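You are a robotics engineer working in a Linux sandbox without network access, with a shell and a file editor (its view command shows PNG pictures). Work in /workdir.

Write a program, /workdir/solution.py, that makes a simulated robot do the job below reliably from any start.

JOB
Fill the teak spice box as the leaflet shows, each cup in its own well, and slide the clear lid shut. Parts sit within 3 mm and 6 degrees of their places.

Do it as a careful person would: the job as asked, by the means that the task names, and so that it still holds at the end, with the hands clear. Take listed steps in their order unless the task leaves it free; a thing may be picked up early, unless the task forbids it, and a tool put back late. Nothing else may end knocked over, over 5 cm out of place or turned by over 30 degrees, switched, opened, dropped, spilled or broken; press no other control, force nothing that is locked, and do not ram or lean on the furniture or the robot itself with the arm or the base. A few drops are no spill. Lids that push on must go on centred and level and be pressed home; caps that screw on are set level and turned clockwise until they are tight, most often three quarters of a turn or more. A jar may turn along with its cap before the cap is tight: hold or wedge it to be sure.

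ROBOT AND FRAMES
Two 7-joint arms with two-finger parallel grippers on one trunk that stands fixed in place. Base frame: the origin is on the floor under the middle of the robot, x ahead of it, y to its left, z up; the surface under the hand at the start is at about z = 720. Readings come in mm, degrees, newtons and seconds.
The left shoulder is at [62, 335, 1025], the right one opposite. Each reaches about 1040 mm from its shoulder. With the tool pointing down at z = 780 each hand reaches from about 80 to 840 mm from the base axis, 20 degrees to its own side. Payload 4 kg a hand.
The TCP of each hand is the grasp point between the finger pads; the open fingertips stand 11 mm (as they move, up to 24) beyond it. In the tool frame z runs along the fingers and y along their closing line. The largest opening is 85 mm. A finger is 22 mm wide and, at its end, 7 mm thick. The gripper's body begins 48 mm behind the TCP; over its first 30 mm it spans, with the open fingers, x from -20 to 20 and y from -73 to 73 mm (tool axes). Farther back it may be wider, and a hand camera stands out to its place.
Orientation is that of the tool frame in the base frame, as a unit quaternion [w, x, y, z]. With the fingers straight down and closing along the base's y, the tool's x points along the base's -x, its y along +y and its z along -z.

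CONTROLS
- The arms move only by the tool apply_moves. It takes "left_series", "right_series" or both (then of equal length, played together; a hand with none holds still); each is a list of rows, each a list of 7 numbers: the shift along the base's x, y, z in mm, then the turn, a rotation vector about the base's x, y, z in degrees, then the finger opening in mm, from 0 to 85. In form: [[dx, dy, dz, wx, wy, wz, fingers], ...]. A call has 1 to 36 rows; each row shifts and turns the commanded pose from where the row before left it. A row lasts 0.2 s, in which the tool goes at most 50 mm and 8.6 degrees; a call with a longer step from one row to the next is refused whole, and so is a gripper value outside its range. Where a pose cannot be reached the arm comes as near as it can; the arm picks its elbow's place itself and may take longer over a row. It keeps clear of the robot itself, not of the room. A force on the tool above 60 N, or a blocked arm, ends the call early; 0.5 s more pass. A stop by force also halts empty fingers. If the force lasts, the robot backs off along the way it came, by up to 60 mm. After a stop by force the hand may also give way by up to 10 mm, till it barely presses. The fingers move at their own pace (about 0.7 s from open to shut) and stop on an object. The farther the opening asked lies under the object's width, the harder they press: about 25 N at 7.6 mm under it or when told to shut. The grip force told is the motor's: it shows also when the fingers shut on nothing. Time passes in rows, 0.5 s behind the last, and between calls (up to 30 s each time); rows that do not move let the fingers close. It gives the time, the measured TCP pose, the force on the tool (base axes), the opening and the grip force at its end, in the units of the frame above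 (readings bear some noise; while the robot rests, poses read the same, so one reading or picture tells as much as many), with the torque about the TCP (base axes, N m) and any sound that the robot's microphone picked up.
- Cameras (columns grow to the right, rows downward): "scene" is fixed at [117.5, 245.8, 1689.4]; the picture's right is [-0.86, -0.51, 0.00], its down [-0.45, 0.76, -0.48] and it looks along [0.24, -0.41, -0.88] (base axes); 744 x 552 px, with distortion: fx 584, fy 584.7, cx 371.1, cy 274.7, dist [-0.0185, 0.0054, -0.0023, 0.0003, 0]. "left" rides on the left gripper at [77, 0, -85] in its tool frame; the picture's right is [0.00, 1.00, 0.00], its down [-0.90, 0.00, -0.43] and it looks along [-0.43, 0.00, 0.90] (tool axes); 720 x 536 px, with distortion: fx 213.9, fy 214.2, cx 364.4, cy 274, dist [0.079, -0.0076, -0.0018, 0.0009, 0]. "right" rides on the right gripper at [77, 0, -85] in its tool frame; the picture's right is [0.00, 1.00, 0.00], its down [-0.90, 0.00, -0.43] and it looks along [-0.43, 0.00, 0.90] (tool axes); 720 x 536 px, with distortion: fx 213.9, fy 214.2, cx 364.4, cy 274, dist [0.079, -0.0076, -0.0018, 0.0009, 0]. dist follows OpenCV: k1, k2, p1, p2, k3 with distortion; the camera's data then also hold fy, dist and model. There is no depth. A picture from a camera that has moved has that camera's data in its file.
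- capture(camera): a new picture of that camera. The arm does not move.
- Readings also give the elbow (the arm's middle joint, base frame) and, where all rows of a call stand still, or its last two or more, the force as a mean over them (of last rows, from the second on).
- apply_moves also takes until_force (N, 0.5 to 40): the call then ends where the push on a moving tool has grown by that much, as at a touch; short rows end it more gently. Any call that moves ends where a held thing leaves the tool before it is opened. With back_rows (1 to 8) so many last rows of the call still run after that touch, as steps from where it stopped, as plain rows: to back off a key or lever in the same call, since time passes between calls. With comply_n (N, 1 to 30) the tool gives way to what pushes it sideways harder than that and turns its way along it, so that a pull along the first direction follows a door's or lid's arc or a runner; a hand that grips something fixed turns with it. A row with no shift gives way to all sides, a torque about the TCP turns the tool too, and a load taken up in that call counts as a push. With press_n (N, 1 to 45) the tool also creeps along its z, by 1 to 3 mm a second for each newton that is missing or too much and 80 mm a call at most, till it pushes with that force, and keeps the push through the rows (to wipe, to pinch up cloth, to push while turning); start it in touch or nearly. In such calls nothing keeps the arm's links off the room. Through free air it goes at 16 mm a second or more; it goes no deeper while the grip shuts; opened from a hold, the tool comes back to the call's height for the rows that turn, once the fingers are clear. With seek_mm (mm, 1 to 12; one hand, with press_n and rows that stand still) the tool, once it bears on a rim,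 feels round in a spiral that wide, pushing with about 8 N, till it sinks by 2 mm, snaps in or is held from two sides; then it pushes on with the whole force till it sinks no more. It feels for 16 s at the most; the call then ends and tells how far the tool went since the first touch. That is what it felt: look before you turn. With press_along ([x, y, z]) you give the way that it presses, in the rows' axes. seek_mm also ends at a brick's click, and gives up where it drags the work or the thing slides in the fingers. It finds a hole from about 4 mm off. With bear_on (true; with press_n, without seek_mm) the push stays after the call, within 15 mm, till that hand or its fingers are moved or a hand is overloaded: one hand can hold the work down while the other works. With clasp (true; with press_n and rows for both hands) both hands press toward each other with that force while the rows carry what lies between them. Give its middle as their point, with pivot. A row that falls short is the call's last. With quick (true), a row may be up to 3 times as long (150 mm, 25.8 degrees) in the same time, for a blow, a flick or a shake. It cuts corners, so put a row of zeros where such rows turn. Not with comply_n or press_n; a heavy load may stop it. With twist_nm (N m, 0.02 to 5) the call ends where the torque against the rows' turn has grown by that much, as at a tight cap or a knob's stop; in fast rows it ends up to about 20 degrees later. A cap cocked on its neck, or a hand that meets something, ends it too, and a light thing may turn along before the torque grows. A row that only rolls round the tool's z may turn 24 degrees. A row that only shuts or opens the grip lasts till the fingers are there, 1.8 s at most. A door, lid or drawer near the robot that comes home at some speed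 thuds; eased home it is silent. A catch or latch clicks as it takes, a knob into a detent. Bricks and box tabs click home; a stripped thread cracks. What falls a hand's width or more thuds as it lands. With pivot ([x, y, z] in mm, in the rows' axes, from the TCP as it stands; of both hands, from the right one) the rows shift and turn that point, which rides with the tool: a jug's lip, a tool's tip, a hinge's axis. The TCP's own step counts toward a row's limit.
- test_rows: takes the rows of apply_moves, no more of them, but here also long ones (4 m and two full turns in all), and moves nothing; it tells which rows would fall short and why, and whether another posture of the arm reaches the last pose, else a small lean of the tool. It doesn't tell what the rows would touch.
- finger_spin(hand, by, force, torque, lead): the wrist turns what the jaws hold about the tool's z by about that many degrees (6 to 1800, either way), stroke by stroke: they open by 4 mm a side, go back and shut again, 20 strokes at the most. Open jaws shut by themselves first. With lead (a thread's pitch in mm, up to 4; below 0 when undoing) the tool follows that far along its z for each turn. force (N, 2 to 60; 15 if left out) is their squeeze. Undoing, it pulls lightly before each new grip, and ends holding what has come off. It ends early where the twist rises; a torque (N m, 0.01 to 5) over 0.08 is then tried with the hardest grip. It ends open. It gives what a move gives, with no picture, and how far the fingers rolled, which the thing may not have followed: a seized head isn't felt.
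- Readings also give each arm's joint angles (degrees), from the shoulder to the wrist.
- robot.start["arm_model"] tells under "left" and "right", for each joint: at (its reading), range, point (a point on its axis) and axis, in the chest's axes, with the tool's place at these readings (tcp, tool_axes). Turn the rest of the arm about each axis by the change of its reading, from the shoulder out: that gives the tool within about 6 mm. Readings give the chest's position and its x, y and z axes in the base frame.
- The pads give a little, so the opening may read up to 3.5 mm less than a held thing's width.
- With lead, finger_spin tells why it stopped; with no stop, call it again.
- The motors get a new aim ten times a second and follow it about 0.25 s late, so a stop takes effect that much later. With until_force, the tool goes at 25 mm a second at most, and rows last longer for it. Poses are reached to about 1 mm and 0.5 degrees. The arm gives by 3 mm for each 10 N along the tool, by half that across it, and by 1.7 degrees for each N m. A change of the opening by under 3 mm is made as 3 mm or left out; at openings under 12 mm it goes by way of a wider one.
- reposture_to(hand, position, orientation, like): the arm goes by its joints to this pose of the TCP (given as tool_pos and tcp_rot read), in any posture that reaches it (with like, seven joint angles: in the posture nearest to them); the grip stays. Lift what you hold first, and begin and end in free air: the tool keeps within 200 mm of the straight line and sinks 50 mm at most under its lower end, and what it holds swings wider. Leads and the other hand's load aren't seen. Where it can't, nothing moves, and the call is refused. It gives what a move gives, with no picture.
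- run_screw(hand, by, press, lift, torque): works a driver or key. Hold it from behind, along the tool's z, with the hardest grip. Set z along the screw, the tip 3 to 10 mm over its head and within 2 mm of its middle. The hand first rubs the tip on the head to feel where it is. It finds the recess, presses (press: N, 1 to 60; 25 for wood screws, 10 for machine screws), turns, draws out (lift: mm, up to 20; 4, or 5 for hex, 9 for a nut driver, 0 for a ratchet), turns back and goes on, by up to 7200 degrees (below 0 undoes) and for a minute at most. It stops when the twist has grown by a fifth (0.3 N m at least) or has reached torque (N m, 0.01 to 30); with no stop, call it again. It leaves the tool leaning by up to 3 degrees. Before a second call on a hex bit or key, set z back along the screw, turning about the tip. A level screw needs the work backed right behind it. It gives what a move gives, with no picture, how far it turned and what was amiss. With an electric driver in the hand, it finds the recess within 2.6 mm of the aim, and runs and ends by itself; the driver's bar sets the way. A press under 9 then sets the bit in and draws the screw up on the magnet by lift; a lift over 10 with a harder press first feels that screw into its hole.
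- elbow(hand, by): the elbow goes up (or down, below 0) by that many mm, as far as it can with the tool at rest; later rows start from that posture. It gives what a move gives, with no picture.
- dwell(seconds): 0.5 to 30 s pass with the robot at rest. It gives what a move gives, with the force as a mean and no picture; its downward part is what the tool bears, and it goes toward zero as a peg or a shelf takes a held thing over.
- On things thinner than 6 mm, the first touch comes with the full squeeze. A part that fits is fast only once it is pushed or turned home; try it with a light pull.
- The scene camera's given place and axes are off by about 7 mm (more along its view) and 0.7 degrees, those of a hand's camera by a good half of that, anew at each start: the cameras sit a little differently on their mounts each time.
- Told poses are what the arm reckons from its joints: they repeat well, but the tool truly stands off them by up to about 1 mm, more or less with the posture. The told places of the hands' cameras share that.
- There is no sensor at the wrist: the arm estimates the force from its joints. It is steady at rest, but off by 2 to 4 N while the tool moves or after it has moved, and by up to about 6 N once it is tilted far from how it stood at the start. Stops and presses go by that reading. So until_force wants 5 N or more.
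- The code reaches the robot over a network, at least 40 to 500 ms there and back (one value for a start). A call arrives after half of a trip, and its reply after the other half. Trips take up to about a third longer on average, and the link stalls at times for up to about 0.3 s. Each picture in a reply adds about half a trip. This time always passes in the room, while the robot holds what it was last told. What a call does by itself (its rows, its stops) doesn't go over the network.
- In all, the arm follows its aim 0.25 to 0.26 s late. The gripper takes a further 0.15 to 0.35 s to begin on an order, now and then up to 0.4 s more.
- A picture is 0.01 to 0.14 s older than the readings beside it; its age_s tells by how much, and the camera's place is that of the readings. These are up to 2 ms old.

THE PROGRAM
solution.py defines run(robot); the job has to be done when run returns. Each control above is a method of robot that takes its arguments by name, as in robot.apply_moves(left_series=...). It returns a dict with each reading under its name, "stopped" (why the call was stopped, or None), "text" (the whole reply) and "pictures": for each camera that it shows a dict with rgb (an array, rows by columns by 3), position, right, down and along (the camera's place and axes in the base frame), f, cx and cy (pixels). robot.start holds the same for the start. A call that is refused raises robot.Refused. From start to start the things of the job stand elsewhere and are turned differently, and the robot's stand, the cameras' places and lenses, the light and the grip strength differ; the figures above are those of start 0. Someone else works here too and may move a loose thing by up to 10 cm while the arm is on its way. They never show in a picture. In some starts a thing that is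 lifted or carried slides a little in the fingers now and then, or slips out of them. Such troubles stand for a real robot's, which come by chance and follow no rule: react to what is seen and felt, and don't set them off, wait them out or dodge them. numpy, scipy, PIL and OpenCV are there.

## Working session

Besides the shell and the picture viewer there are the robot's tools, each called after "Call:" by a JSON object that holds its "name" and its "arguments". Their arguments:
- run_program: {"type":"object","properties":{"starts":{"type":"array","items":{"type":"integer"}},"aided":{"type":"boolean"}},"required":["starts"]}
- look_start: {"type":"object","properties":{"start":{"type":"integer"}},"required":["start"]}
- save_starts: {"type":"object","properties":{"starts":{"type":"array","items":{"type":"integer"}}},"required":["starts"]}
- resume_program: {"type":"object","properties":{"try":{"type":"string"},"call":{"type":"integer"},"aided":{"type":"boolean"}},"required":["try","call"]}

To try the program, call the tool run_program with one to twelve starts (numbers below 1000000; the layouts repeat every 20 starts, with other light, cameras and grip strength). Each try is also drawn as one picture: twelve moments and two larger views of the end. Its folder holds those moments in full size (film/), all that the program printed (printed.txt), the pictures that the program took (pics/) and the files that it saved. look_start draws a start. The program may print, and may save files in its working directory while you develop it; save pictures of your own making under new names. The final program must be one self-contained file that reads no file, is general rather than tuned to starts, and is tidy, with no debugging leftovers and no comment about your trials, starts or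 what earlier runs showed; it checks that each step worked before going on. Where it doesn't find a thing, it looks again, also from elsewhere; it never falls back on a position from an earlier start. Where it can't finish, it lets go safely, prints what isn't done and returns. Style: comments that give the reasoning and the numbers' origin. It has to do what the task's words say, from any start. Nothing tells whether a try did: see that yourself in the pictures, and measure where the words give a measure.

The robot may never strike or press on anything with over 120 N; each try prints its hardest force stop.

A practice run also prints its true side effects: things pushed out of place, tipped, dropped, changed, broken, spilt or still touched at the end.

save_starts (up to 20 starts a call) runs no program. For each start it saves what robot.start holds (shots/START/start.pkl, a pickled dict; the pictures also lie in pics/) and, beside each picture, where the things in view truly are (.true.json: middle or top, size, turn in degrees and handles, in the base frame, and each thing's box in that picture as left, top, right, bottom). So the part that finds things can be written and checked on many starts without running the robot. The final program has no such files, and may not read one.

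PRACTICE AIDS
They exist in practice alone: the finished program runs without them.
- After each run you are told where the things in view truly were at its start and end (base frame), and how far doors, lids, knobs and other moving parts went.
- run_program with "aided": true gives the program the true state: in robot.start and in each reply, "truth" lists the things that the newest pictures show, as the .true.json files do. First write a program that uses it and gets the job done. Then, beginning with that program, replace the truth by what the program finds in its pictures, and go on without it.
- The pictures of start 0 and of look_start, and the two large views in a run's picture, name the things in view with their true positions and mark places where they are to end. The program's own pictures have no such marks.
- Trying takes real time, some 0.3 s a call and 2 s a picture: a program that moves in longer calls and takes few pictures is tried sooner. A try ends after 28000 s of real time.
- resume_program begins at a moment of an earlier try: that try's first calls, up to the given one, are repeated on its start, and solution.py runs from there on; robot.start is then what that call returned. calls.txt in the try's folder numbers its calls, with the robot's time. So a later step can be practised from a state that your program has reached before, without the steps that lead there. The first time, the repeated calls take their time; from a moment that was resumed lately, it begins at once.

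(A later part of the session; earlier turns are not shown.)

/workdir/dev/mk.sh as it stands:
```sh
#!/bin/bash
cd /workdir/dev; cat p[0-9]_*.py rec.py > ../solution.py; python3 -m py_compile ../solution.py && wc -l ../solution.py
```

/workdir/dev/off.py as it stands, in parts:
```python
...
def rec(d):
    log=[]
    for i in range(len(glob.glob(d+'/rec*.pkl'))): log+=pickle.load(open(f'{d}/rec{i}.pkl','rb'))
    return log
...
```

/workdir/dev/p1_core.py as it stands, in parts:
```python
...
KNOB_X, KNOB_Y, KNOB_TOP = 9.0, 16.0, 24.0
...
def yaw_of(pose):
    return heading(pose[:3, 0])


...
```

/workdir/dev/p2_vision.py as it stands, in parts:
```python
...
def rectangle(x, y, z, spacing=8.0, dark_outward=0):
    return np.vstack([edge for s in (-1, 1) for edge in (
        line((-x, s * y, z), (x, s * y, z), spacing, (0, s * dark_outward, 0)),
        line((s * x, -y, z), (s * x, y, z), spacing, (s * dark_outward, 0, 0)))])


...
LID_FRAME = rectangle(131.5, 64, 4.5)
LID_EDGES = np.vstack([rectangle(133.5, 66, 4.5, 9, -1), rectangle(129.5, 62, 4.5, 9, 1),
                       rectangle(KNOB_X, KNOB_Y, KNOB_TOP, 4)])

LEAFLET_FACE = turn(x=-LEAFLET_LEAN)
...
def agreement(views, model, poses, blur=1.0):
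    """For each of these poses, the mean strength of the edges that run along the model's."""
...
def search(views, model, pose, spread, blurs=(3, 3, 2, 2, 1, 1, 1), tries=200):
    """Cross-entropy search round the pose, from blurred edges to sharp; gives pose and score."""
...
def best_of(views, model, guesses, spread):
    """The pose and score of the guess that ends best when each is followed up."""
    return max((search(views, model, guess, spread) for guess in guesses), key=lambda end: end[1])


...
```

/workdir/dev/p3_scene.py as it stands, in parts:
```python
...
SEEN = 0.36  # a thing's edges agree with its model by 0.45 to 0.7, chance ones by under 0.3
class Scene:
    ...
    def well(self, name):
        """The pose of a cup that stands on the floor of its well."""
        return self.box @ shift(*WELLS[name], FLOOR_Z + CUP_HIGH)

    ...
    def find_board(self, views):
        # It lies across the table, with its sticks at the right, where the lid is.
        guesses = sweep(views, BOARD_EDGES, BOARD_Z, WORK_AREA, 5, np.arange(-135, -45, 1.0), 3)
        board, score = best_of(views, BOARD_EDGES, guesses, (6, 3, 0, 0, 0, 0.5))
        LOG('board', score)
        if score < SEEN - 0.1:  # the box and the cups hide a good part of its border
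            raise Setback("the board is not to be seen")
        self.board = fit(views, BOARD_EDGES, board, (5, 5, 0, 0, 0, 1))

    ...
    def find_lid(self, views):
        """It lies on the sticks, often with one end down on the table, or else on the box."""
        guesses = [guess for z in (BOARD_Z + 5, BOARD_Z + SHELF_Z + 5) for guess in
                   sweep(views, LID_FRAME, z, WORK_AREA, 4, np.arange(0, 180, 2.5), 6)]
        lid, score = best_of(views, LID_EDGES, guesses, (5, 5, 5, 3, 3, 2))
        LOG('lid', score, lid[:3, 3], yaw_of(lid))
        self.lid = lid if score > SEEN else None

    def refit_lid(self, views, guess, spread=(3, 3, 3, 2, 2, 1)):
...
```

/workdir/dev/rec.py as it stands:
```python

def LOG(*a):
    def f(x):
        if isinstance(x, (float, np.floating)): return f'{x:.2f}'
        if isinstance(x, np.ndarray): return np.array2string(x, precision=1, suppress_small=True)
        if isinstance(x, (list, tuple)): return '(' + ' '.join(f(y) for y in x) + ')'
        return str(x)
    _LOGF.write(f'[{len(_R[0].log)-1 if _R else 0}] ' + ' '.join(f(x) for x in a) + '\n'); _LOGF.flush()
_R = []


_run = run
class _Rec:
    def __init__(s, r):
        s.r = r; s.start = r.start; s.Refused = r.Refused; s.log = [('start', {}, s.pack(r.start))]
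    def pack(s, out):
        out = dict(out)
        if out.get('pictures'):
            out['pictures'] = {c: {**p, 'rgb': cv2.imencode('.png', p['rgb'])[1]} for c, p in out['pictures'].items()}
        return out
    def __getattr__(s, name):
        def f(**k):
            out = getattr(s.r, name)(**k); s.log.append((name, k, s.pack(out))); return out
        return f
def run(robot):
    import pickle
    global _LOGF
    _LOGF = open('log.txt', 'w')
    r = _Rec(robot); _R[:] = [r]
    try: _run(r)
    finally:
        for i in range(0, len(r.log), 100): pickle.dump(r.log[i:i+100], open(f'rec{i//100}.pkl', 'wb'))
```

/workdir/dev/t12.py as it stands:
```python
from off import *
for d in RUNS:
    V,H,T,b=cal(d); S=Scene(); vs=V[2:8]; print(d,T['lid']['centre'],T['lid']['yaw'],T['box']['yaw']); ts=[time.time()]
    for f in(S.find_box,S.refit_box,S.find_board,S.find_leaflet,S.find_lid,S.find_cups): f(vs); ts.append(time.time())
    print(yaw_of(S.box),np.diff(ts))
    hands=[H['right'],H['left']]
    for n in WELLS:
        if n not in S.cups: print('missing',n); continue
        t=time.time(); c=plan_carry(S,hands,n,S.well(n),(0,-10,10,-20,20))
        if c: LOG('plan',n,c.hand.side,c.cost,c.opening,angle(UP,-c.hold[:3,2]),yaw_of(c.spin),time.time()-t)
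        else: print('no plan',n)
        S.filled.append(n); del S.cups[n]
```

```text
[0] plan turmeric right 6.52 58.00 0.00 -45.00 0.21
[0] plan mustard left 5.25 58.00 0.00 -120.00 0.07
[0] plan chilli right 4.11 58.00 0.00 -60.00 0.06
[0] plan urad right 6.84 58.00 0.00 -45.00 0.16
[0] plan fennel right 6.42 58.00 0.00 -45.00 0.21
[0] plan lentil left 5.31 58.00 0.00 -120.00 0.07
[0] plan cumin right 4.08 58.00 0.00 -60.00 0.06
[0] plan coriander right 6.82 58.00 0.00 -45.00 0.18
/workdir/runs/007_start29 [558.0, -440.0, 748.0] 128.0 -85.0
[0] box support (0.82 0.81) [-0.3 -0.   0.7] -0.00
[0] board 0.45
[0] leaflet 0.58
[0] lid 0.46 [ 557.5 -439.8  736. ] 127.83
[0] cups {'urad': (0.63, [610.0, 106.0, 737.0], 4), 'coriander': (0.54, [284.0, 180.0, 739.0], 2), 'mustard': (0.63, [445.0, 211.0, 747.0], 2), 'chilli': (0.58, [509.0, 153.0, 748.0], 2), 'fennel': (0.54, [341.0, 97.0, 746.0], 3), 'lentil': (0.5, [439.0, 46.0, 748.0], 2), 'turmeric': (0.46, [320.0, -2.0, 744.0], 19), 'cumin': (0.31, [511.0, 258.0, 744.0], 25)}
-84.76421581664684 [2.69 0.67 1.32 1.32 2.82 4.03]
[0] plan turmeric right 6.55 58.00 0.00 -45.00 0.22
[0] plan mustard right 4.04 58.00 0.00 -60.00 0.07
[0] plan chilli right 4.14 58.00 0.00 -60.00 0.07
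[0] plan urad right 9.36 58.00 10.00 -135.00 0.36
[0] plan fennel right 6.50 58.00 0.00 -45.00 0.22
[0] plan lentil right 4.34 58.00 0.00 -60.00 0.06
[0] plan cumin left 5.34 58.00 0.00 -120.00 0.07
[0] plan coriander right 6.82 58.00 0.00 -45.00 0.17
/workdir/runs/007_start32 [538.0, -542.0, 746.0] -106.0 17.0
[0] box support (0.88 0.88) [ 0.1  0.  -0. ] -0.01
[0] board 0.30
[0] leaflet 0.62
[0] lid 0.48 [ 535.5 -541.8  734.2] 73.63
[0] cups {'mustard': (0.56, [567.0, 179.0, 746.0], 3), 'lentil': (0.59, [466.0, -5.0, 747.0], 1), 'turmeric': (0.59, [358.0, -4.0, 747.0], 3), 'urad': (0.53, [502.0, -68.0, 746.0], 6), 'cumin': (0.6, [526.0, 109.0, 747.0], 0), 'coriander': (0.55, [376.0, 89.0, 747.0], 2), 'fennel': (0.51, [334.0, 186.0, 743.0], 19), 'chilli': (0.54, [475.0, 199.0, 743.0], 21)}
17.155469726990265 [2.71 0.63 1.32 1.28 2.68 3.87]
[0] plan turmeric right 6.91 58.00 0.00 -135.00 0.20
[0] plan mustard left 5.14 58.00 0.00 120.00 0.07
[0] plan chilli left 5.07 58.00 0.00 120.00 0.06
[0] plan urad right 6.99 58.00 0.00 -135.00 0.20
[0] plan fennel right 6.84 58.00 0.00 135.00 0.14
[0] plan lentil right 4.66 58.00 0.00 120.00 0.07
[0] plan cumin right 4.67 58.00 0.00 120.00 0.07
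[0] plan coriander right 6.88 58.00 0.00 135.00 0.18
/workdir/runs/007_start36 [451.0, -447.0, 745.0] 176.0 -84.0
[0] box support (0.79 0.80) [-0.3  0.   0.7] -0.00
[0] board 0.46
[0] leaflet 0.59
[0] lid 0.43 [ 461.5 -133.4  742.7] 96.36
[0] cups {'mustard': (0.63, [286.0, 103.0, 736.0], 4), 'lentil': (0.53, [290.0, 14.0, 737.0], 5), 'cumin': (0.59, [267.0, 192.0, 737.0], 3), 'urad': (0.58, [572.0, 22.0, 741.0], 19), 'coriander': (0.42, [422.0, 208.0, 744.0], 5), 'fennel': (0.46, [535.0, 127.0, 747.0], 1), 'turmeric': (0.54, [342.0, -174.0, 744.0], 23), 'chilli': (0.4, [512.0, 256.0, 743.0], 29)}
-83.71148132184248 [2.67 0.67 1.21 1.3  2.69 4.07]
[0] plan turmeric left 7.53 58.00 0.00 -135.00 0.17
[0] plan mustard right 4.10 58.00 0.00 -60.00 0.06
[0] plan chilli left 5.42 58.00 0.00 -120.00 0.06
[0] plan urad right 9.34 58.00 10.00 -135.00 0.31
[0] plan fennel right 6.51 58.00 0.00 -45.00 0.20
[0] plan lentil right 4.70 58.00 0.00 -120.00 0.06
[0] plan cumin right 4.12 58.00 0.00 -60.00 0.06
[0] plan coriander right 6.84 58.00 0.00 -45.00 0.20
/workdir/runs/007_start38 [600.0, -360.0, 747.0] -15.0 178.0
[0] box support (0.80 0.80) [ 0.2 -0.1  0.4] -0.04
[0] board 0.30
[0] leaflet 0.52
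[0] lid 0.55 [ 600.4 -359.2  734.8] 165.20
[0] cups {'fennel': (0.6, [327.0, 143.0, 738.0], 3), 'lentil': (0.58, [474.0, 98.0, 748.0], 2), 'chilli': (0.58, [393.0, 258.0, 746.0], 2), 'turmeric': (0.59, [379.0, 64.0, 746.0], 5), 'cumin': (0.52, [531.0, 222.0, 748.0], 1), 'coriander': (0.39, [456.0, 245.0, 746.0], 6), 'urad': (0.59, [602.0, 61.0, 743.0], 24), 'mustard': (0.46, [550.0, 295.0, 747.0], 26)}
178.07738930323507 [2.87 0.69 1.37 1.34 2.79 3.77]
[0] plan turmeric right 6.63 58.00 0.00 45.00 0.22
[0] plan mustard left 5.16 58.00 0.00 -60.00 0.07
[0] plan chilli right 4.56 58.00 0.00 60.00 0.06
[0] plan urad left 10.72 58.00 10.00 -135.00 0.28
[0] plan fennel right 6.55 58.00 0.00 45.00 0.23
[0] plan lentil right 4.31 58.00 0.00 60.00 0.07
[0] plan cumin left 5.16 58.00 0.00 -60.00 0.08
[0] plan coriander left 7.46 58.00 0.00 -45.00 0.23
```

```bash
cd /workdir/dev; python3 - <<'E'
s=open('p2_vision.py').read()
s=s.replace('''LID_EDGES = np.vstack([rectangle(133.5, 66, 4.5, 9, -1), rectangle(129.5, 62, 4.5, 9, 1),
                       rectangle(KNOB_X, KNOB_Y, KNOB_TOP, 4)])
''','''KNOB_EDGES = rectangle(KNOB_X, KNOB_Y, KNOB_TOP, 4)
LID_EDGES = np.vstack([rectangle(133.5, 66, 4.5, 9, -1), rectangle(129.5, 62, 4.5, 9, 1),
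                       KNOB_EDGES])
''')
open('p2_vision.py','w').write(s)
s=open('p3_scene.py').read()
s=s.replace('''        lid, score = best_of(views, LID_EDGES, guesses, (5, 5, 5, 3, 3, 2))
        LOG('lid', score, lid[:3, 3], yaw_of(lid))
        self.lid = lid if score > SEEN else None
''','''        # The box's own edges look much like the lid's frame, so the knob has to show as well.
        ends = [search(views, LID_EDGES, guess, (5, 5, 5, 3, 3, 2)) for guess in guesses]
        scores = [min(score, agreement(views, KNOB_EDGES, lid[None])[0] + 0.1) for lid, score in ends]
        LOG('lid', sorted(scores)[::-1][:4], ends[np.argmax(scores)][0][:3, 3])
        self.lid = ends[np.argmax(scores)][0] if max(scores) > SEEN - 0.05 else None
''').replace("if score < SEEN - 0.1:  # the box and the cups","if score < SEEN / 2:  # the box and the cups")
open('p3_scene.py','w').write(s)
E
python3 t12.py | grep -E 'lid|runs'; ./mk.sh
```

```text
/workdir/runs/007_start23 [543.0, -459.0, 748.0] -42.0 -85.0
[0] lid (0.41 0.29 0.20 0.12) [ 541.  -459.7  736.6]
/workdir/runs/007_start26 [326.0, -488.0, 746.0] -9.0 -93.0
[0] lid (0.47 0.10 0.09 0.09) [ 326.3 -486.5  734.8]
/workdir/runs/007_start29 [558.0, -440.0, 748.0] 128.0 -85.0
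[0] lid (0.40 0.13 0.13 0.11) [ 557.5 -439.8  736. ]
/workdir/runs/007_start32 [538.0, -542.0, 746.0] -106.0 17.0
[0] lid (0.48 0.19 0.13 0.12) [ 535.5 -541.8  734.2]
/workdir/runs/007_start36 [451.0, -447.0, 745.0] 176.0 -84.0
[0] lid (0.37 0.23 0.22 0.19) [ 451.2 -448.   733.3]
/workdir/runs/007_start38 [600.0, -360.0, 747.0] -15.0 178.0
[0] lid (0.44 0.22 0.15 0.14) [ 600.4 -359.2  734.8]
1152 ../solution.py
```

Call:
{"name": "run_program", "arguments": {"starts": [43,46,52,58], "aided": true}}

```text
start 43: the program ran to its end; ended at 448 s after 211 calls; force stops 0; side effects: none; picture: runs/008_start43/film.png
truly, at the start (base frame, mm): teak spice box middle [451.0, -159.0, 759.0], turned -85.0 degrees; turmeric cup middle [395.0, 50.0, 747.0], turned 62.0 degrees; mustard cup middle [508.0, 230.0, 745.0], turned -74.0 degrees; chilli cup middle [501.0, 110.0, 747.0], turned -27.0 degrees; urad cup middle [608.0, -17.0, 738.0], turned 142.0 degrees; fennel cup middle [374.0, 195.0, 747.0], turned -103.0 degrees; lentil cup middle [283.0, -60.0, 738.0], turned -177.0 degrees; cumin cup middle [268.0, 201.0, 738.0], turned 162.0 degrees; coriander cup middle [428.0, 134.0, 747.0], turned 2.0 degrees; clear sliding lid middle [543.0, -459.0, 748.0], turned -42.0 degrees; spice box board middle [454.0, -194.0, 728.0], turned -85.0 degrees
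truly, at the end (base frame, mm): teak spice box middle [452.0, -159.0, 759.0], turned -85.0 degrees; turmeric cup middle [476.0, -60.0, 755.0], turned 51.0 degrees; mustard cup middle [481.0, -125.0, 755.0], turned -115.0 degrees; chilli cup middle [486.0, -189.0, 755.0], turned -37.0 degrees; urad cup middle [492.0, -251.0, 755.0], turned 162.0 degrees; fennel cup middle [413.0, -66.0, 755.0], turned -114.0 degrees; lentil cup middle [416.0, -130.0, 755.0], turned 154.0 degrees; cumin cup middle [423.0, -193.0, 755.0], turned 116.0 degrees; coriander cup middle [428.0, -257.0, 755.0], turned -23.0 degrees; clear sliding lid middle [543.0, -459.0, 748.0], turned -42.0 degrees; spice box board middle [454.0, -194.0, 728.0], turned -85.0 degrees; spice box leaflet middle [790.0, -31.0, 853.0], turned -87.0 degrees
chilli the cup is not where it was
chilli the cup is not where it was
chilli the cup is not where it was
coriander the cup is not where it was

start 46: the program crashed; ended at 262 s after 104 calls; force stops 0; side effects: none; picture: runs/008_start46/film.png
truly, at the start (base frame, mm): teak spice box middle [391.0, -200.0, 759.0], turned -93.0 degrees; turmeric cup middle [302.0, 14.0, 747.0], turned -21.0 degrees; mustard cup middle [471.0, 180.0, 745.0], turned 167.0 degrees; chilli cup middle [403.0, 72.0, 747.0], turned -93.0 degrees; urad cup middle [528.0, -304.0, 738.0], turned -1.0 degrees; fennel cup middle [300.0, 89.0, 747.0], turned -33.0 degrees; lentil cup middle [221.0, -123.0, 738.0], turned -166.0 degrees; cumin cup middle [470.0, 92.0, 747.0], turned 59.0 degrees; coriander cup middle [392.0, 135.0, 747.0], turned -169.0 degrees; clear sliding lid middle [326.0, -488.0, 746.0], turned -9.0 degrees; spice box board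 middle [389.0, -235.0, 728.0], turned -93.0 degrees; spice box leaflet middle [746.0, -221.0, 853.0], turned -91.0 degrees
truly, at the end (base frame, mm): teak spice box middle [391.0, -200.0, 759.0], turned -93.0 degrees; turmeric cup middle [302.0, 14.0, 747.0], turned -21.0 degrees; mustard cup middle [440.0, -14.0, 747.0], turned 174.0 degrees; chilli cup middle [403.0, 72.0, 747.0], turned -93.0 degrees; urad cup middle [528.0, -304.0, 738.0], turned -1.0 degrees; fennel cup middle [300.0, 89.0, 747.0], turned -33.0 degrees; lentil cup middle [221.0, -123.0, 738.0], turned -166.0 degrees; cumin cup middle [470.0, 92.0, 747.0], turned 59.0 degrees; coriander cup middle [392.0, 135.0, 747.0], turned -169.0 degrees; clear sliding lid middle [326.0, -488.0, 746.0], turned -9.0 degrees; spice box board middle [389.0, -235.0, 728.0], turned -93.0 degrees
turmeric the cup is not where it was
turmeric the cup is not where it was
turmeric the cup is not where it was
turmeric the cup is not where it was
mustard the left hand did not arrive: it fell short
Traceback (most recent call last):
  File "solution.py", line 1107, in work
    self.advance_cup(name)
    ~~~~~~~~~~~~~~~~^^^^^^
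  File "solution.py", line 1091, in advance_cup
    return self.put_in_well(name, carry, self.pick_cup(name, carry))
           ~~~~~~~~~~~~~~~~^^^^^^^^^^^^^^^^^^^^^^^^^^^^^^^^^^^^^^^^^
  File "solution.py", line 1043, in put_in_well
    self.travel(hand, over_well(BOX_TOP - FLOOR_Z + 5), place(inv(hold), CUP_POINTS), name)
    ~~~~~~~~~~~^^^^^^^^^^^^^^^^^^^^^^^^^^^^^^^^^^^^^^^^^^^^^^^^^^^^^^^^^^^^^^^^^^^^^^^^^^^^
  File "solution.py", line 950, in travel
    return hand.move(start, end, goal, step=step)
           ~~~~~~~~~^^^^^^^^^^^^^^^^^^^^^^^^^^^^^
  File "solution.py", line 830, in move
    raise Setback(f"the {self.side} hand did not arrive: {stopped or 'it fell short'}")
<run_path>.Setback: the left hand did not arrive: it fell short

During handling of the above exception, another exception occurred:

Traceback (most recent call last):
  File "solution.py", line 1150, in run
    try: _run(r)
         ~~~~^^^
  File "solution.py", line 1120, in run
    Job(robot).work()
    ~~~~~~~~~~~~~~~^^
  File "solution.py", line 1111, in work
    self.survey()
    ~~~~~~~~~~~^^
  File "solution.py", line 974, in survey
    views = self.look_round()
  File "solution.py", line 967, in look_round
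    hand.move(hand.wound((x, y, z), winding + turned, -10))
    ~~~~~~~~~^^^^^^^^^^^^^^^^^^^^^^^^^^^^^^^^^^^^^^^^^^^^^^
  File "solution.py", line 830, in move
    raise Setback(f"the {self.side} hand did not arrive: {stopped or 'it fell short'}")
<run_path>.Setback: the left hand did not arrive: stopped in row 10 (left hand): the arm was blocked (forearm on something outside); the commanded pose is now the measured one

start 52: the program crashed; ended at 108 s after 51 calls; force stops 0; side effects: none; picture: runs/008_start52/film.png
truly, at the start (base frame, mm): teak spice box middle [456.0, -228.0, 759.0], turned 17.0 degrees; turmeric cup middle [360.0, -3.0, 747.0], turned -174.0 degrees; mustard cup middle [568.0, 178.0, 747.0], turned 33.0 degrees; chilli cup middle [477.0, 198.0, 743.0], turned 67.0 degrees; urad cup middle [503.0, -70.0, 747.0], turned -4.0 degrees; fennel cup middle [334.0, 186.0, 743.0], turned -13.0 degrees; lentil cup middle [467.0, -4.0, 747.0], turned 76.0 degrees; cumin cup middle [527.0, 109.0, 747.0], turned 169.0 degrees; coriander cup middle [377.0, 88.0, 747.0], turned 38.0 degrees; clear sliding lid middle [538.0, -542.0, 746.0], turned -106.0 degrees; spice box board middle [455.0, -225.0, 728.0], turned -91.0 degrees; spice box leaflet middle [799.0, -156.0, 853.0], turned -82.0 degrees
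truly, at the end (base frame, mm): teak spice box middle [456.0, -230.0, 759.0], turned 18.0 degrees; turmeric cup middle [355.0, -229.0, 755.0], turned 161.0 degrees; mustard cup middle [568.0, 178.0, 747.0], turned 33.0 degrees; chilli cup middle [477.0, 198.0, 743.0], turned 67.0 degrees; urad cup middle [503.0, -70.0, 747.0], turned -4.0 degrees; fennel cup middle [334.0, 186.0, 743.0], turned -13.0 degrees; lentil cup middle [467.0, -4.0, 747.0], turned 76.0 degrees; cumin cup middle [527.0, 109.0, 747.0], turned 169.0 degrees; coriander cup middle [377.0, 88.0, 747.0], turned 38.0 degrees; clear sliding lid middle [538.0, -542.0, 746.0], turned -106.0 degrees; spice box board middle [455.0, -225.0, 728.0], turned -91.0 degrees
mustard the cup is not where it was
Traceback (most recent call last):
  File "solution.py", line 1107, in work
    self.advance_cup(name)
    ~~~~~~~~~~~~~~~~^^^^^^
  File "solution.py", line 1091, in advance_cup
    return self.put_in_well(name, carry, self.pick_cup(name, carry))
                                         ~~~~~~~~~~~~~^^^^^^^^^^^^^
  File "solution.py", line 1021, in pick_cup
    cup = self.refit_cup(views, cup)
  File "solution.py", line 994, in refit_cup
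    raise Setback("the cup is not where it was")
<run_path>.Setback: the cup is not where it was

During handling of the above exception, another exception occurred:

Traceback (most recent call last):
  File "solution.py", line 1150, in run
    try: _run(r)
         ~~~~^^^
  File "solution.py", line 1120, in run
    Job(robot).work()
    ~~~~~~~~~~~~~~~^^
  File "solution.py", line 1111, in work
    self.survey()
    ~~~~~~~~~~~^^
  File "solution.py", line 986, in survey
    scene.find_leaflet(views)
    ~~~~~~~~~~~~~~~~~~^^^^^^^
  File "solution.py", line 629, in find_leaflet
    raise Setback("the leaflet is not to be seen")
<run_path>.Setback: the leaflet is not to be seen

start 58: the program crashed; ended at 656 s after 249 calls; force stops 0; side effects: none; picture: runs/008_start58/film.png
truly, at the start (base frame, mm): teak spice box middle [470.0, -95.0, 759.0], turned 178.0 degrees; turmeric cup middle [379.0, 65.0, 747.0], turned -116.0 degrees; mustard cup middle [551.0, 296.0, 745.0], turned -171.0 degrees; chilli cup middle [392.0, 258.0, 747.0], turned -155.0 degrees; urad cup middle [604.0, 63.0, 743.0], turned 2.0 degrees; fennel cup middle [327.0, 144.0, 738.0], turned 125.0 degrees; lentil cup middle [475.0, 99.0, 747.0], turned -83.0 degrees; cumin cup middle [532.0, 223.0, 747.0], turned 75.0 degrees; coriander cup middle [456.0, 248.0, 747.0], turned -83.0 degrees; clear sliding lid middle [600.0, -360.0, 747.0], turned -15.0 degrees; spice box board middle [503.0, -131.0, 728.0], turned -83.0 degrees
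truly, at the end (base frame, mm): teak spice box middle [471.0, -98.0, 759.0], turned 176.0 degrees; turmeric cup middle [565.0, -137.0, 755.0], turned -129.0 degrees; mustard cup middle [551.0, 297.0, 745.0], turned -171.0 degrees; chilli cup middle [436.0, -127.0, 755.0], turned -134.0 degrees; urad cup middle [604.0, 63.0, 743.0], turned 2.0 degrees; fennel cup middle [569.0, -72.0, 755.0], turned 106.0 degrees; lentil cup middle [505.0, -68.0, 755.0], turned -87.0 degrees; cumin cup middle [474.0, 36.0, 747.0], turned 50.0 degrees; coriander cup middle [456.0, 248.0, 747.0], turned -83.0 degrees; clear sliding lid middle [601.0, -360.0, 747.0], turned -15.0 degrees
turmeric the right hand did not arrive: it fell short
mustard the cup is not where it was
mustard the cup is not to be seen
mustard the cup is not to be seen
mustard the cup is not where it was
urad the cup is not where it was
urad the cup is not where it was
urad the cup is not to be seen
urad the cup is not where it was
cumin the left hand did not arrive: it fell short
Traceback (most recent call last):
  File "solution.py", line 1107, in work
    self.advance_cup(name)
    ~~~~~~~~~~~~~~~~^^^^^^
  File "solution.py", line 1091, in advance_cup
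    return self.put_in_well(name, carry, self.pick_cup(name, carry))
           ~~~~~~~~~~~~~~~~^^^^^^^^^^^^^^^^^^^^^^^^^^^^^^^^^^^^^^^^^
  File "solution.py", line 1043, in put_in_well
    self.travel(hand, over_well(BOX_TOP - FLOOR_Z + 5), place(inv(hold), CUP_POINTS), name)
    ~~~~~~~~~~~^^^^^^^^^^^^^^^^^^^^^^^^^^^^^^^^^^^^^^^^^^^^^^^^^^^^^^^^^^^^^^^^^^^^^^^^^^^^
  File "solution.py", line 950, in travel
    return hand.move(start, end, goal, step=step)
           ~~~~~~~~~^^^^^^^^^^^^^^^^^^^^^^^^^^^^^
  File "solution.py", line 830, in move
    raise Setback(f"the {self.side} hand did not arrive: {stopped or 'it fell short'}")
<run_path>.Setback: the left hand did not arrive: it fell short

During handling of the above exception, another exception occurred:

Traceback (most recent call last):
  File "solution.py", line 1150, in run
    try: _run(r)
         ~~~~^^^
  File "solution.py", line 1120, in run
    Job(robot).work()
    ~~~~~~~~~~~~~~~^^
  File "solution.py", line 1111, in work
    self.survey()
    ~~~~~~~~~~~^^
  File "solution.py", line 974, in survey
    views = self.look_round()
  File "solution.py", line 963, in look_round
    self.call_on(hand)
    ~~~~~~~~~~~~^^^^^^
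  File "solution.py", line 938, in call_on
    other.move(other.wound(other.parking, np.clip(other.winding(other.aim), 60, 300)))
    ~~~~~~~~~~^^^^^^^^^^^^^^^^^^^^^^^^^^^^^^^^^^^^^^^^^^^^^^^^^^^^^^^^^^^^^^^^^^^^^^^^
  File "solution.py", line 830, in move
    raise Setback(f"the {self.side} hand did not arrive: {stopped or 'it fell short'}")
<run_path>.Setback: the left hand did not arrive: stopped in row 10 (left hand): the arm was blocked (upper arm on something outside); the commanded pose is now the measured one
```

```bash
cd /workdir/runs; cut -c1-200 008_start43/log.txt | head -120; cat > ../dev/calls.py <<'E'
from off import *
d=glob.glob('/workdir/runs/'+sys.argv[1]+'*')[-1]; log=rec(d); a,b=int(sys.argv[2]),int(sys.argv[3])
for i,(n,k,o) in enumerate(log):
    if a<=i<=b:
        if n=='capture': print(i,'capture',k['camera']); continue
        s='left' if 'left_series' in k or k.get('hand')=='left' else 'right'
        if s+'_tool_pos' not in o: print(i,n,o.get('text')); continue
        print(i,n[:5],s[0],len(k.get(s+'_series',[])),{x:k[x] for x in k if 'series' not in x} or '','t',o['time_s'],np.round(o[s+'_tool_pos'],1),'q',np.round(o[s+'_joint angles']).astype(int),'el',np.round(o[s+'_elbow']).astype(int),'F',np.round(o[s+'_ft_force'],1),'op',o[s+'_opening'],o['stopped'] or '')
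E
cd ../dev; python3 calls.py 008_start46 0 104 | grep ' l ' | cut -c1-220
```

```text
[14] mount right [-1.8  5.1  1.4  0.5  0.1  0.1]
[14] mount left [-0.5 -2.9 -5.7  0.6  0.2  0.3]
[14] box support (0.87 0.87) [0.9 0.5 0.6] 0.29
[14] board 0.52
[14] leaflet 0.66
[14] lid (0.56 0.22 0.12 0.11) [ 540.7 -459.7  737.9]
[14] cups {'urad': (0.62, [607.0, -17.0, 736.0], 4), 'lentil': (0.6, [284.0, -60.0, 737.0], 5), 'turmeric': (0.59, [395.0, 48.0, 747.0], 6), 'chilli': (0.61, [500.0, 108.0, 747.0], 4), 'cumin': (0.6, 
[14] plan turmeric right 6.57 58.00 0.00 -45.00
[16] cup refit 0.61 0.61 [ 0.5 -1.2 -1.4] 10.94
[16] colour (turmeric 1.15)
[18] cup refit 0.61 0.61 [-0.9 -1.4 -4.2] 2.34
[23] in hand 0.45 [ 1. -0.  0.] -6.38 | 0.65 [-2.3  0.   4.4] -4.34
[23] box support (0.84 0.83) [-0.6  0.4  1.1] -0.03
[25] touch at 8.13 [-0.3 -2.   0.2]
[26] after seek -1.47 [-0.4  0.1  1.4] [-1.7 -3.3  0.6] stopped in row 3 (right hand): it sank and bears again, or is held from two sides; the commanded pose is now the measured one
[29] seated? 0.56 [-1.2  2.1  0. ]
[29] plan mustard left 5.25 58.00 0.00 -120.00
[33] cup refit 0.74 0.74 [-3.1 -2.7 -5.9] 26.54
[33] colour (mustard 0.38)
[35] cup refit 0.72 0.75 [1.5 0.7 4.5] 26.06
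[40] in hand 0.64 [0.7 0.  0. ] -2.03 | 0.64 [0.6 0.  0.2] -2.02
[40] box support (0.82 0.81) [0.7 0.1 0.8] 0.15
[42] touch at 7.74 [0.6 0.3 1.4]
[43] after seek -3.86 [-3.6  0.4  3.7] [ 0.3 -1.1  1.8] stopped in row 3 (left hand): it sank and bears again, or is held from two sides; the commanded pose is now the measured one
[46] seated? 0.68 [-0.4 -0.2  0. ]
[46] plan chilli left 4.30 58.00 0.00 -120.00
[48] cup refit 0.71 0.71 [-3.2  1.4 -8. ] 3.61
[64] box support (0.74 0.74) [-0.1 -0.1  0.2] -0.02
[64] board 0.52
[64] leaflet 0.50
[64] lid (0.54 0.29 0.16 0.11) [ 541.1 -459.4  737.2]
[64] cups {'lentil': (0.64, [285.0, -61.0, 739.0], 2), 'urad': (0.64, [610.0, -17.0, 733.0], 4), 'chilli': (0.61, [501.0, 108.0, 747.0], 3), 'turmeric': (0.61, [477.0, -61.0, 755.0], 2), 'cumin': (0.5
[64] plan chilli right 4.16 58.00 0.00 -60.00
[66] cup refit 0.76 0.76 [ -1.3  -2.8 -10.1] 14.73
[83] box support (0.75 0.75) [-0.1 -0.1  0.2] -0.08
[83] board 0.54
[83] leaflet 0.69
[83] lid (0.57 0.30 0.18 0.14) [ 540.9 -460.   737.1]
[83] cups {'urad': (0.65, [608.0, -17.0, 735.0], 3), 'lentil': (0.64, [282.0, -61.0, 736.0], 4), 'chilli': (0.64, [500.0, 108.0, 746.0], 2), 'coriander': (0.52, [427.0, 132.0, 745.0], 6), 'turmeric': 
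[83] plan chilli right 4.17 58.00 0.00 -60.00
[85] cup refit 0.77 0.77 [ -0.8  -2.8 -10.5] 14.60
[102] box support (0.81 0.81) [ 0.1 -0.2  0.5] 0.00
[102] board 0.50
[102] leaflet 0.55
[102] lid (0.46 0.18 0.18 0.17) [ 540.9 -459.4  737.1]
[102] cups {'lentil': (0.65, [285.0, -59.0, 739.0], 6), 'urad': (0.6, [607.0, -17.0, 735.0], 6), 'chilli': (0.67, [499.0, 109.0, 746.0], 2), 'cumin': (0.54, [267.0, 200.0, 737.0], 3), 'fennel': (0.45,
[102] plan chilli right 4.17 58.00 0.00 -60.00
[104] cup refit 0.68 0.68 [ 0.1 -0.6 -1.4] 9.84
[104] colour (chilli 0.65)
[106] cup refit 0.66 0.69 [ 0.3  0.1 -0.3] 2.93
[111] in hand 0.63 [0.7 0.  0. ] -1.05 | 0.64 [ 2.  -0.  -2.2] -0.85
[111] box support (0.79 0.79) [-0.2  0.4  0.4] -0.12
[113] touch at 11.10 [-0.1 -1.5  2. ]
[114] after seek -0.60 [-1.4 -0.1  0.6] [ 0.  -1.5  0.6] stopped in row 3 (right hand): it sank and bears again, or is held from two sides; the commanded pose is now the measured one
[117] seated? 0.64 [0.2 0.4 0. ]
[117] plan urad right 6.87 58.00 0.00 -45.00
[119] cup refit 0.69 0.69 [ 0.3 -0.3  4.4] 16.82
[119] colour (urad 0.37)
[121] cup refit 0.62 0.63 [0.  0.3 0.1] 3.76
[126] in hand 0.58 [2.1 0.  0. ] -0.38 | 0.60 [ 3.  -0.  -1.5] -0.96
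[126] box support (0.81 0.81) [-0.1 -0.1  0.6] 0.09
[128] touch at -0.08 [-0.6 -2.5  1.8]
[131] seated? 0.61 [-0.4  1.   0. ]
[131] plan fennel right 6.52 58.00 0.00 -45.00
[133] cup refit 0.73 0.73 [-0.1 -1.5 -5.8] 15.60
[133] colour (fennel 1.37)
[135] cup refit 0.61 0.62 [-0.7 -1.4  2.6] 3.71
[140] in hand 0.63 [-0.  0. -0.] -0.65 | 0.65 [ 1.2  0.  -1.9] -0.96
[140] box support (0.78 0.80) [0.1 0.2 0.9] 0.03
[142] touch at -1.07 [ 0.1 -1.6  5.4]
[145] seated? 0.72 [-0.3  1.5  0. ]
[145] plan lentil right 4.08 58.00 0.00 -60.00
[147] cup refit 0.64 0.64 [ 0.4 -0.1 -1. ] 6.84
[147] colour (lentil 2.47)
[149] cup refit 0.63 0.60 [-1.2 -1.4 -6.1] 8.15
[154] in hand 0.46 [3.8 0.  0. ] 5.63 | 0.61 [1.1 0.  3.8] 7.28
[154] box support (0.78 0.78) [ 0.2 -0.   0.7] -0.02
[156] touch at 8.79 [-2.2 -0.9  0.2]
[157] after seek -1.21 [-2.8 -0.1  1.6] [-0.5 -1.4  1.2] stopped in row 3 (right hand): it sank and bears again, or is held from two sides; the commanded pose is now the measured one
[160] seated? 0.71 [-0.8 -0.9  0. ]
[160] plan cumin right 4.13 58.00 0.00 -60.00
[162] cup refit 0.64 0.64 [ 0.2 -2.3 -4.8] 7.27
[162] colour (cumin 1.30)
[164] cup refit 0.64 0.68 [0.1 0.1 1.8] 2.17
[169] in hand 0.60 [-2.5  0.   0. ] 2.02 | 0.65 [-0.6  0.  -3. ] 1.42
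[169] box support (0.71 0.71) [0.1 0.  0.3] -0.01
[171] touch at 8.53 [ 0.1 -2.4  0.7]
[172] after seek -1.87 [-0.9 -0.1  1.9] [-0.8 -2.2  0.9] stopped in row 3 (right hand): it sank and bears again, or is held from two sides; the commanded pose is now the measured one
[175] seated? 0.67 [-0.4 -0.3  0. ]
[175] plan coriander right 6.86 58.00 0.00 -45.00
[177] cup refit 0.70 0.70 [  1.2  -1.2 -12. ] 15.24
[194] box support (0.72 0.72) [-0.  -0.2  0.3] -0.06
[194] board 0.56
[194] leaflet 0.64
[194] lid (0.55 0.16 0.10 0.10) [ 540.9 -459.4  737.7]
[194] cups {'chilli': (0.56, [485.0, -190.0, 755.0], 3), 'urad': (0.64, [491.0, -251.0, 755.0], 1), 'coriander': (0.53, [428.0, 133.0, 747.0], 3), 'cumin': (0.54, [422.0, -193.0, 755.0], 3), 'mustard'
[194] plan coriander right 6.86 58.00 0.00 -45.00
[196] cup refit 0.58 0.58 [ 1.2 -0.5 -0.2] 10.94
[196] colour (coriander 1.25)
[198] cup refit 0.59 0.61 [0.2 0.  0.7] 8.33
[203] in hand 0.52 [-0.4  0.   0. ] -8.09 | 0.58 [ 1. -0. -2.] -9.86
[203] box support (0.68 0.68) [-0.3  0.2  0.4] -0.04
[205] touch at 8.03 [ 0.3 -2.8  0.7]
[206] after seek -1.57 [-0.2  0.7  1.6] [-0.5 -1.7  1.5] stopped in row 3 (right hand): it sank and bears again, or is held from two sides; the commanded pose is now the measured one
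[209] seated? 0.53 [-0.5  0.3  0. ]
2 apply l 9  t 4.2 [430.3 229.4 979.7] q [  0  18 -10  99  -6  68 119] el [ 187  335 1426] F [-1.5  0.2  0.2] op 85.1 
4 apply l 7  t 6.4 [429.9  29.3 929.3] q [30 26 -5 97 -8 52 60] el [ 220  243 1404] F [ 2.4 -0.1  0.1] op 85.1 
6 apply l 12  t 9.7 [290.1 459.9 999.9] q [ -4  -4  24 119   2  64  54] el [  35  334 1445] F [ 0.8  0.  -0.2] op 85.1 
22 apply l 8  t 57.0 [380.9 228.9 980.1] q [ 14   5   5 116 -11  55  65] el [  94  327 1444] F [-0.7 -1.  -1. ] op 85.1 
24 apply l 7  t 59.2 [380.8  29.5 930. ] q [ 61  19  22 109  -9  44  -1] el [ 133  210 1421] F [-0.4 -1.4  0.9] op 85.1 
26 apply l 12  t 62.4 [ 290.6  460.2 1000.1] q [ 31  -7  56 120   6  65 -18] el [  22  362 1443] F [ 0.9 -1.6 -0.4] op 85.1 
41 apply l 31  t 108.2 [479.5 229.2 978.8] q [ 24  27  21  86 -13  79 164] el [ 240  256 1398] F [-1.5  0.2  1.2] op 85.1 
43 apply l 7  t 111.0 [479.8  29.9 930.5] q [ 45  35  26  82 -26  69 114] el [ 239  160 1366] F [-1.7 -0.3 -1.5] op 85.1 
45 apply l 12  t 114.9 [ 290.6  458.6 1000.3] q [ 32  -7  56 120   7  65  88] el [  23  363 1443] F [-0.7 -0.8  0.9] op 85.1 
60 apply l 8  t 154.2 [330.1 228.8 980.1] q [ 47   3  39 118 -13  62 110] el [  81  317 1445] F [-1.2 -1.   2.2] op 85.1 
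62 apply l 6  t 156.9 [330.   29.6 929.7] q [ 72  17  37 114 -23  47  56] el [ 105  209 1425] F [ 0.1 -2.5  0.5] op 85.1 
64 apply l 12  t 160.8 [ 290.4  458.8 1000.4] q [ 48 -13  67 120  13  66  19] el [   9  400 1437] F [ 0.2 -1.4 -0.4] op 85.1 
79 apply l 19  t 204.4 [431.2 228.1 980.3] q [136 -40  97 101  31  75  80] el [ 263  505 1350] F [-0.9  0.3 -1.2] op 85.1 
81 apply l 7  t 206.7 [430.4  28.2 930.7] q [174 -37 120  98  30  57  28] el [ 311  342 1362] F [-0.8 -2.8 -0.1] op 85.1 
83 apply l 12  t 209.9 [ 290.4  458.6 1001.1] q [ 91   8 130 120  -6  66  69] el [  75  270 1441] F [-0.2 -1.3 -1.1] op 85.1 
93 apply l 11  t 243.9 [472.7 187.9 872. ] q [145 -41 135 108  -4  43 -15] el [ 292  471 1346] F [-1.3 -2.7 -1. ] op 58.2 
95 apply l 5  t 245.7 [471.1 202.6 793.4] q [151 -45 142 115   2  27 -17] el [ 327  461 1323] F [ 0.1 -1.5  1.5] op 58.2 
97 apply l 10 {'until_force': 6.0} t 248.4 [472.3 187.8 763.6] q [157 -47 147 117   4  19 -21] el [ 348  433 1314] F [-1.3 -1.   0.2] op 58.2 
98 apply l 1  t 249.8 [472.5 188.2 764.5] q [157 -47 147 117   4  19 -21] el [ 347  433 1315] F [-0.9 -0.5 -0.3] op 43.5 
99 apply l 4  t 251.2 [472.3 192.9 775.4] q [156 -46 146 117   4  20 -20] el [ 338  437 1322] F [-1.  -2.1 -2.6] op 43.5 
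100 apply l 23  t 255.7 [444.5 -14.1 855.1] q [175 -66  96  98  68  71 -87] el [ 441  350 1203] F [ 0.1 -1.1 -0.2] op 43.5 
102 apply l 1  t 257.0 [444.6 -14.2 855.3] q [175 -66  96  98  68  71 -87] el [ 441  350 1203] F [ 0.1 -1.2  0.3] op 50.6 
103 apply l 3  t 258.2 [444.6 -13.8 900.3] q [175 -62  93  95  63  75 -85] el [ 428  353 1228] F [ 0.5 -2.2  0.1] op 50.6 
104 apply l 11  t 261.5 [386.7 160.5 967.4] q [148 -62  66 115  58  89 -32] el [ 377  520 1226] F [-0.9 -0.9  0.5] op 85.1 stopped in row 10 (left hand): the arm was blocked (forearm on something outside); the commanded 
```

View /workdir/runs/008_start46/film.png

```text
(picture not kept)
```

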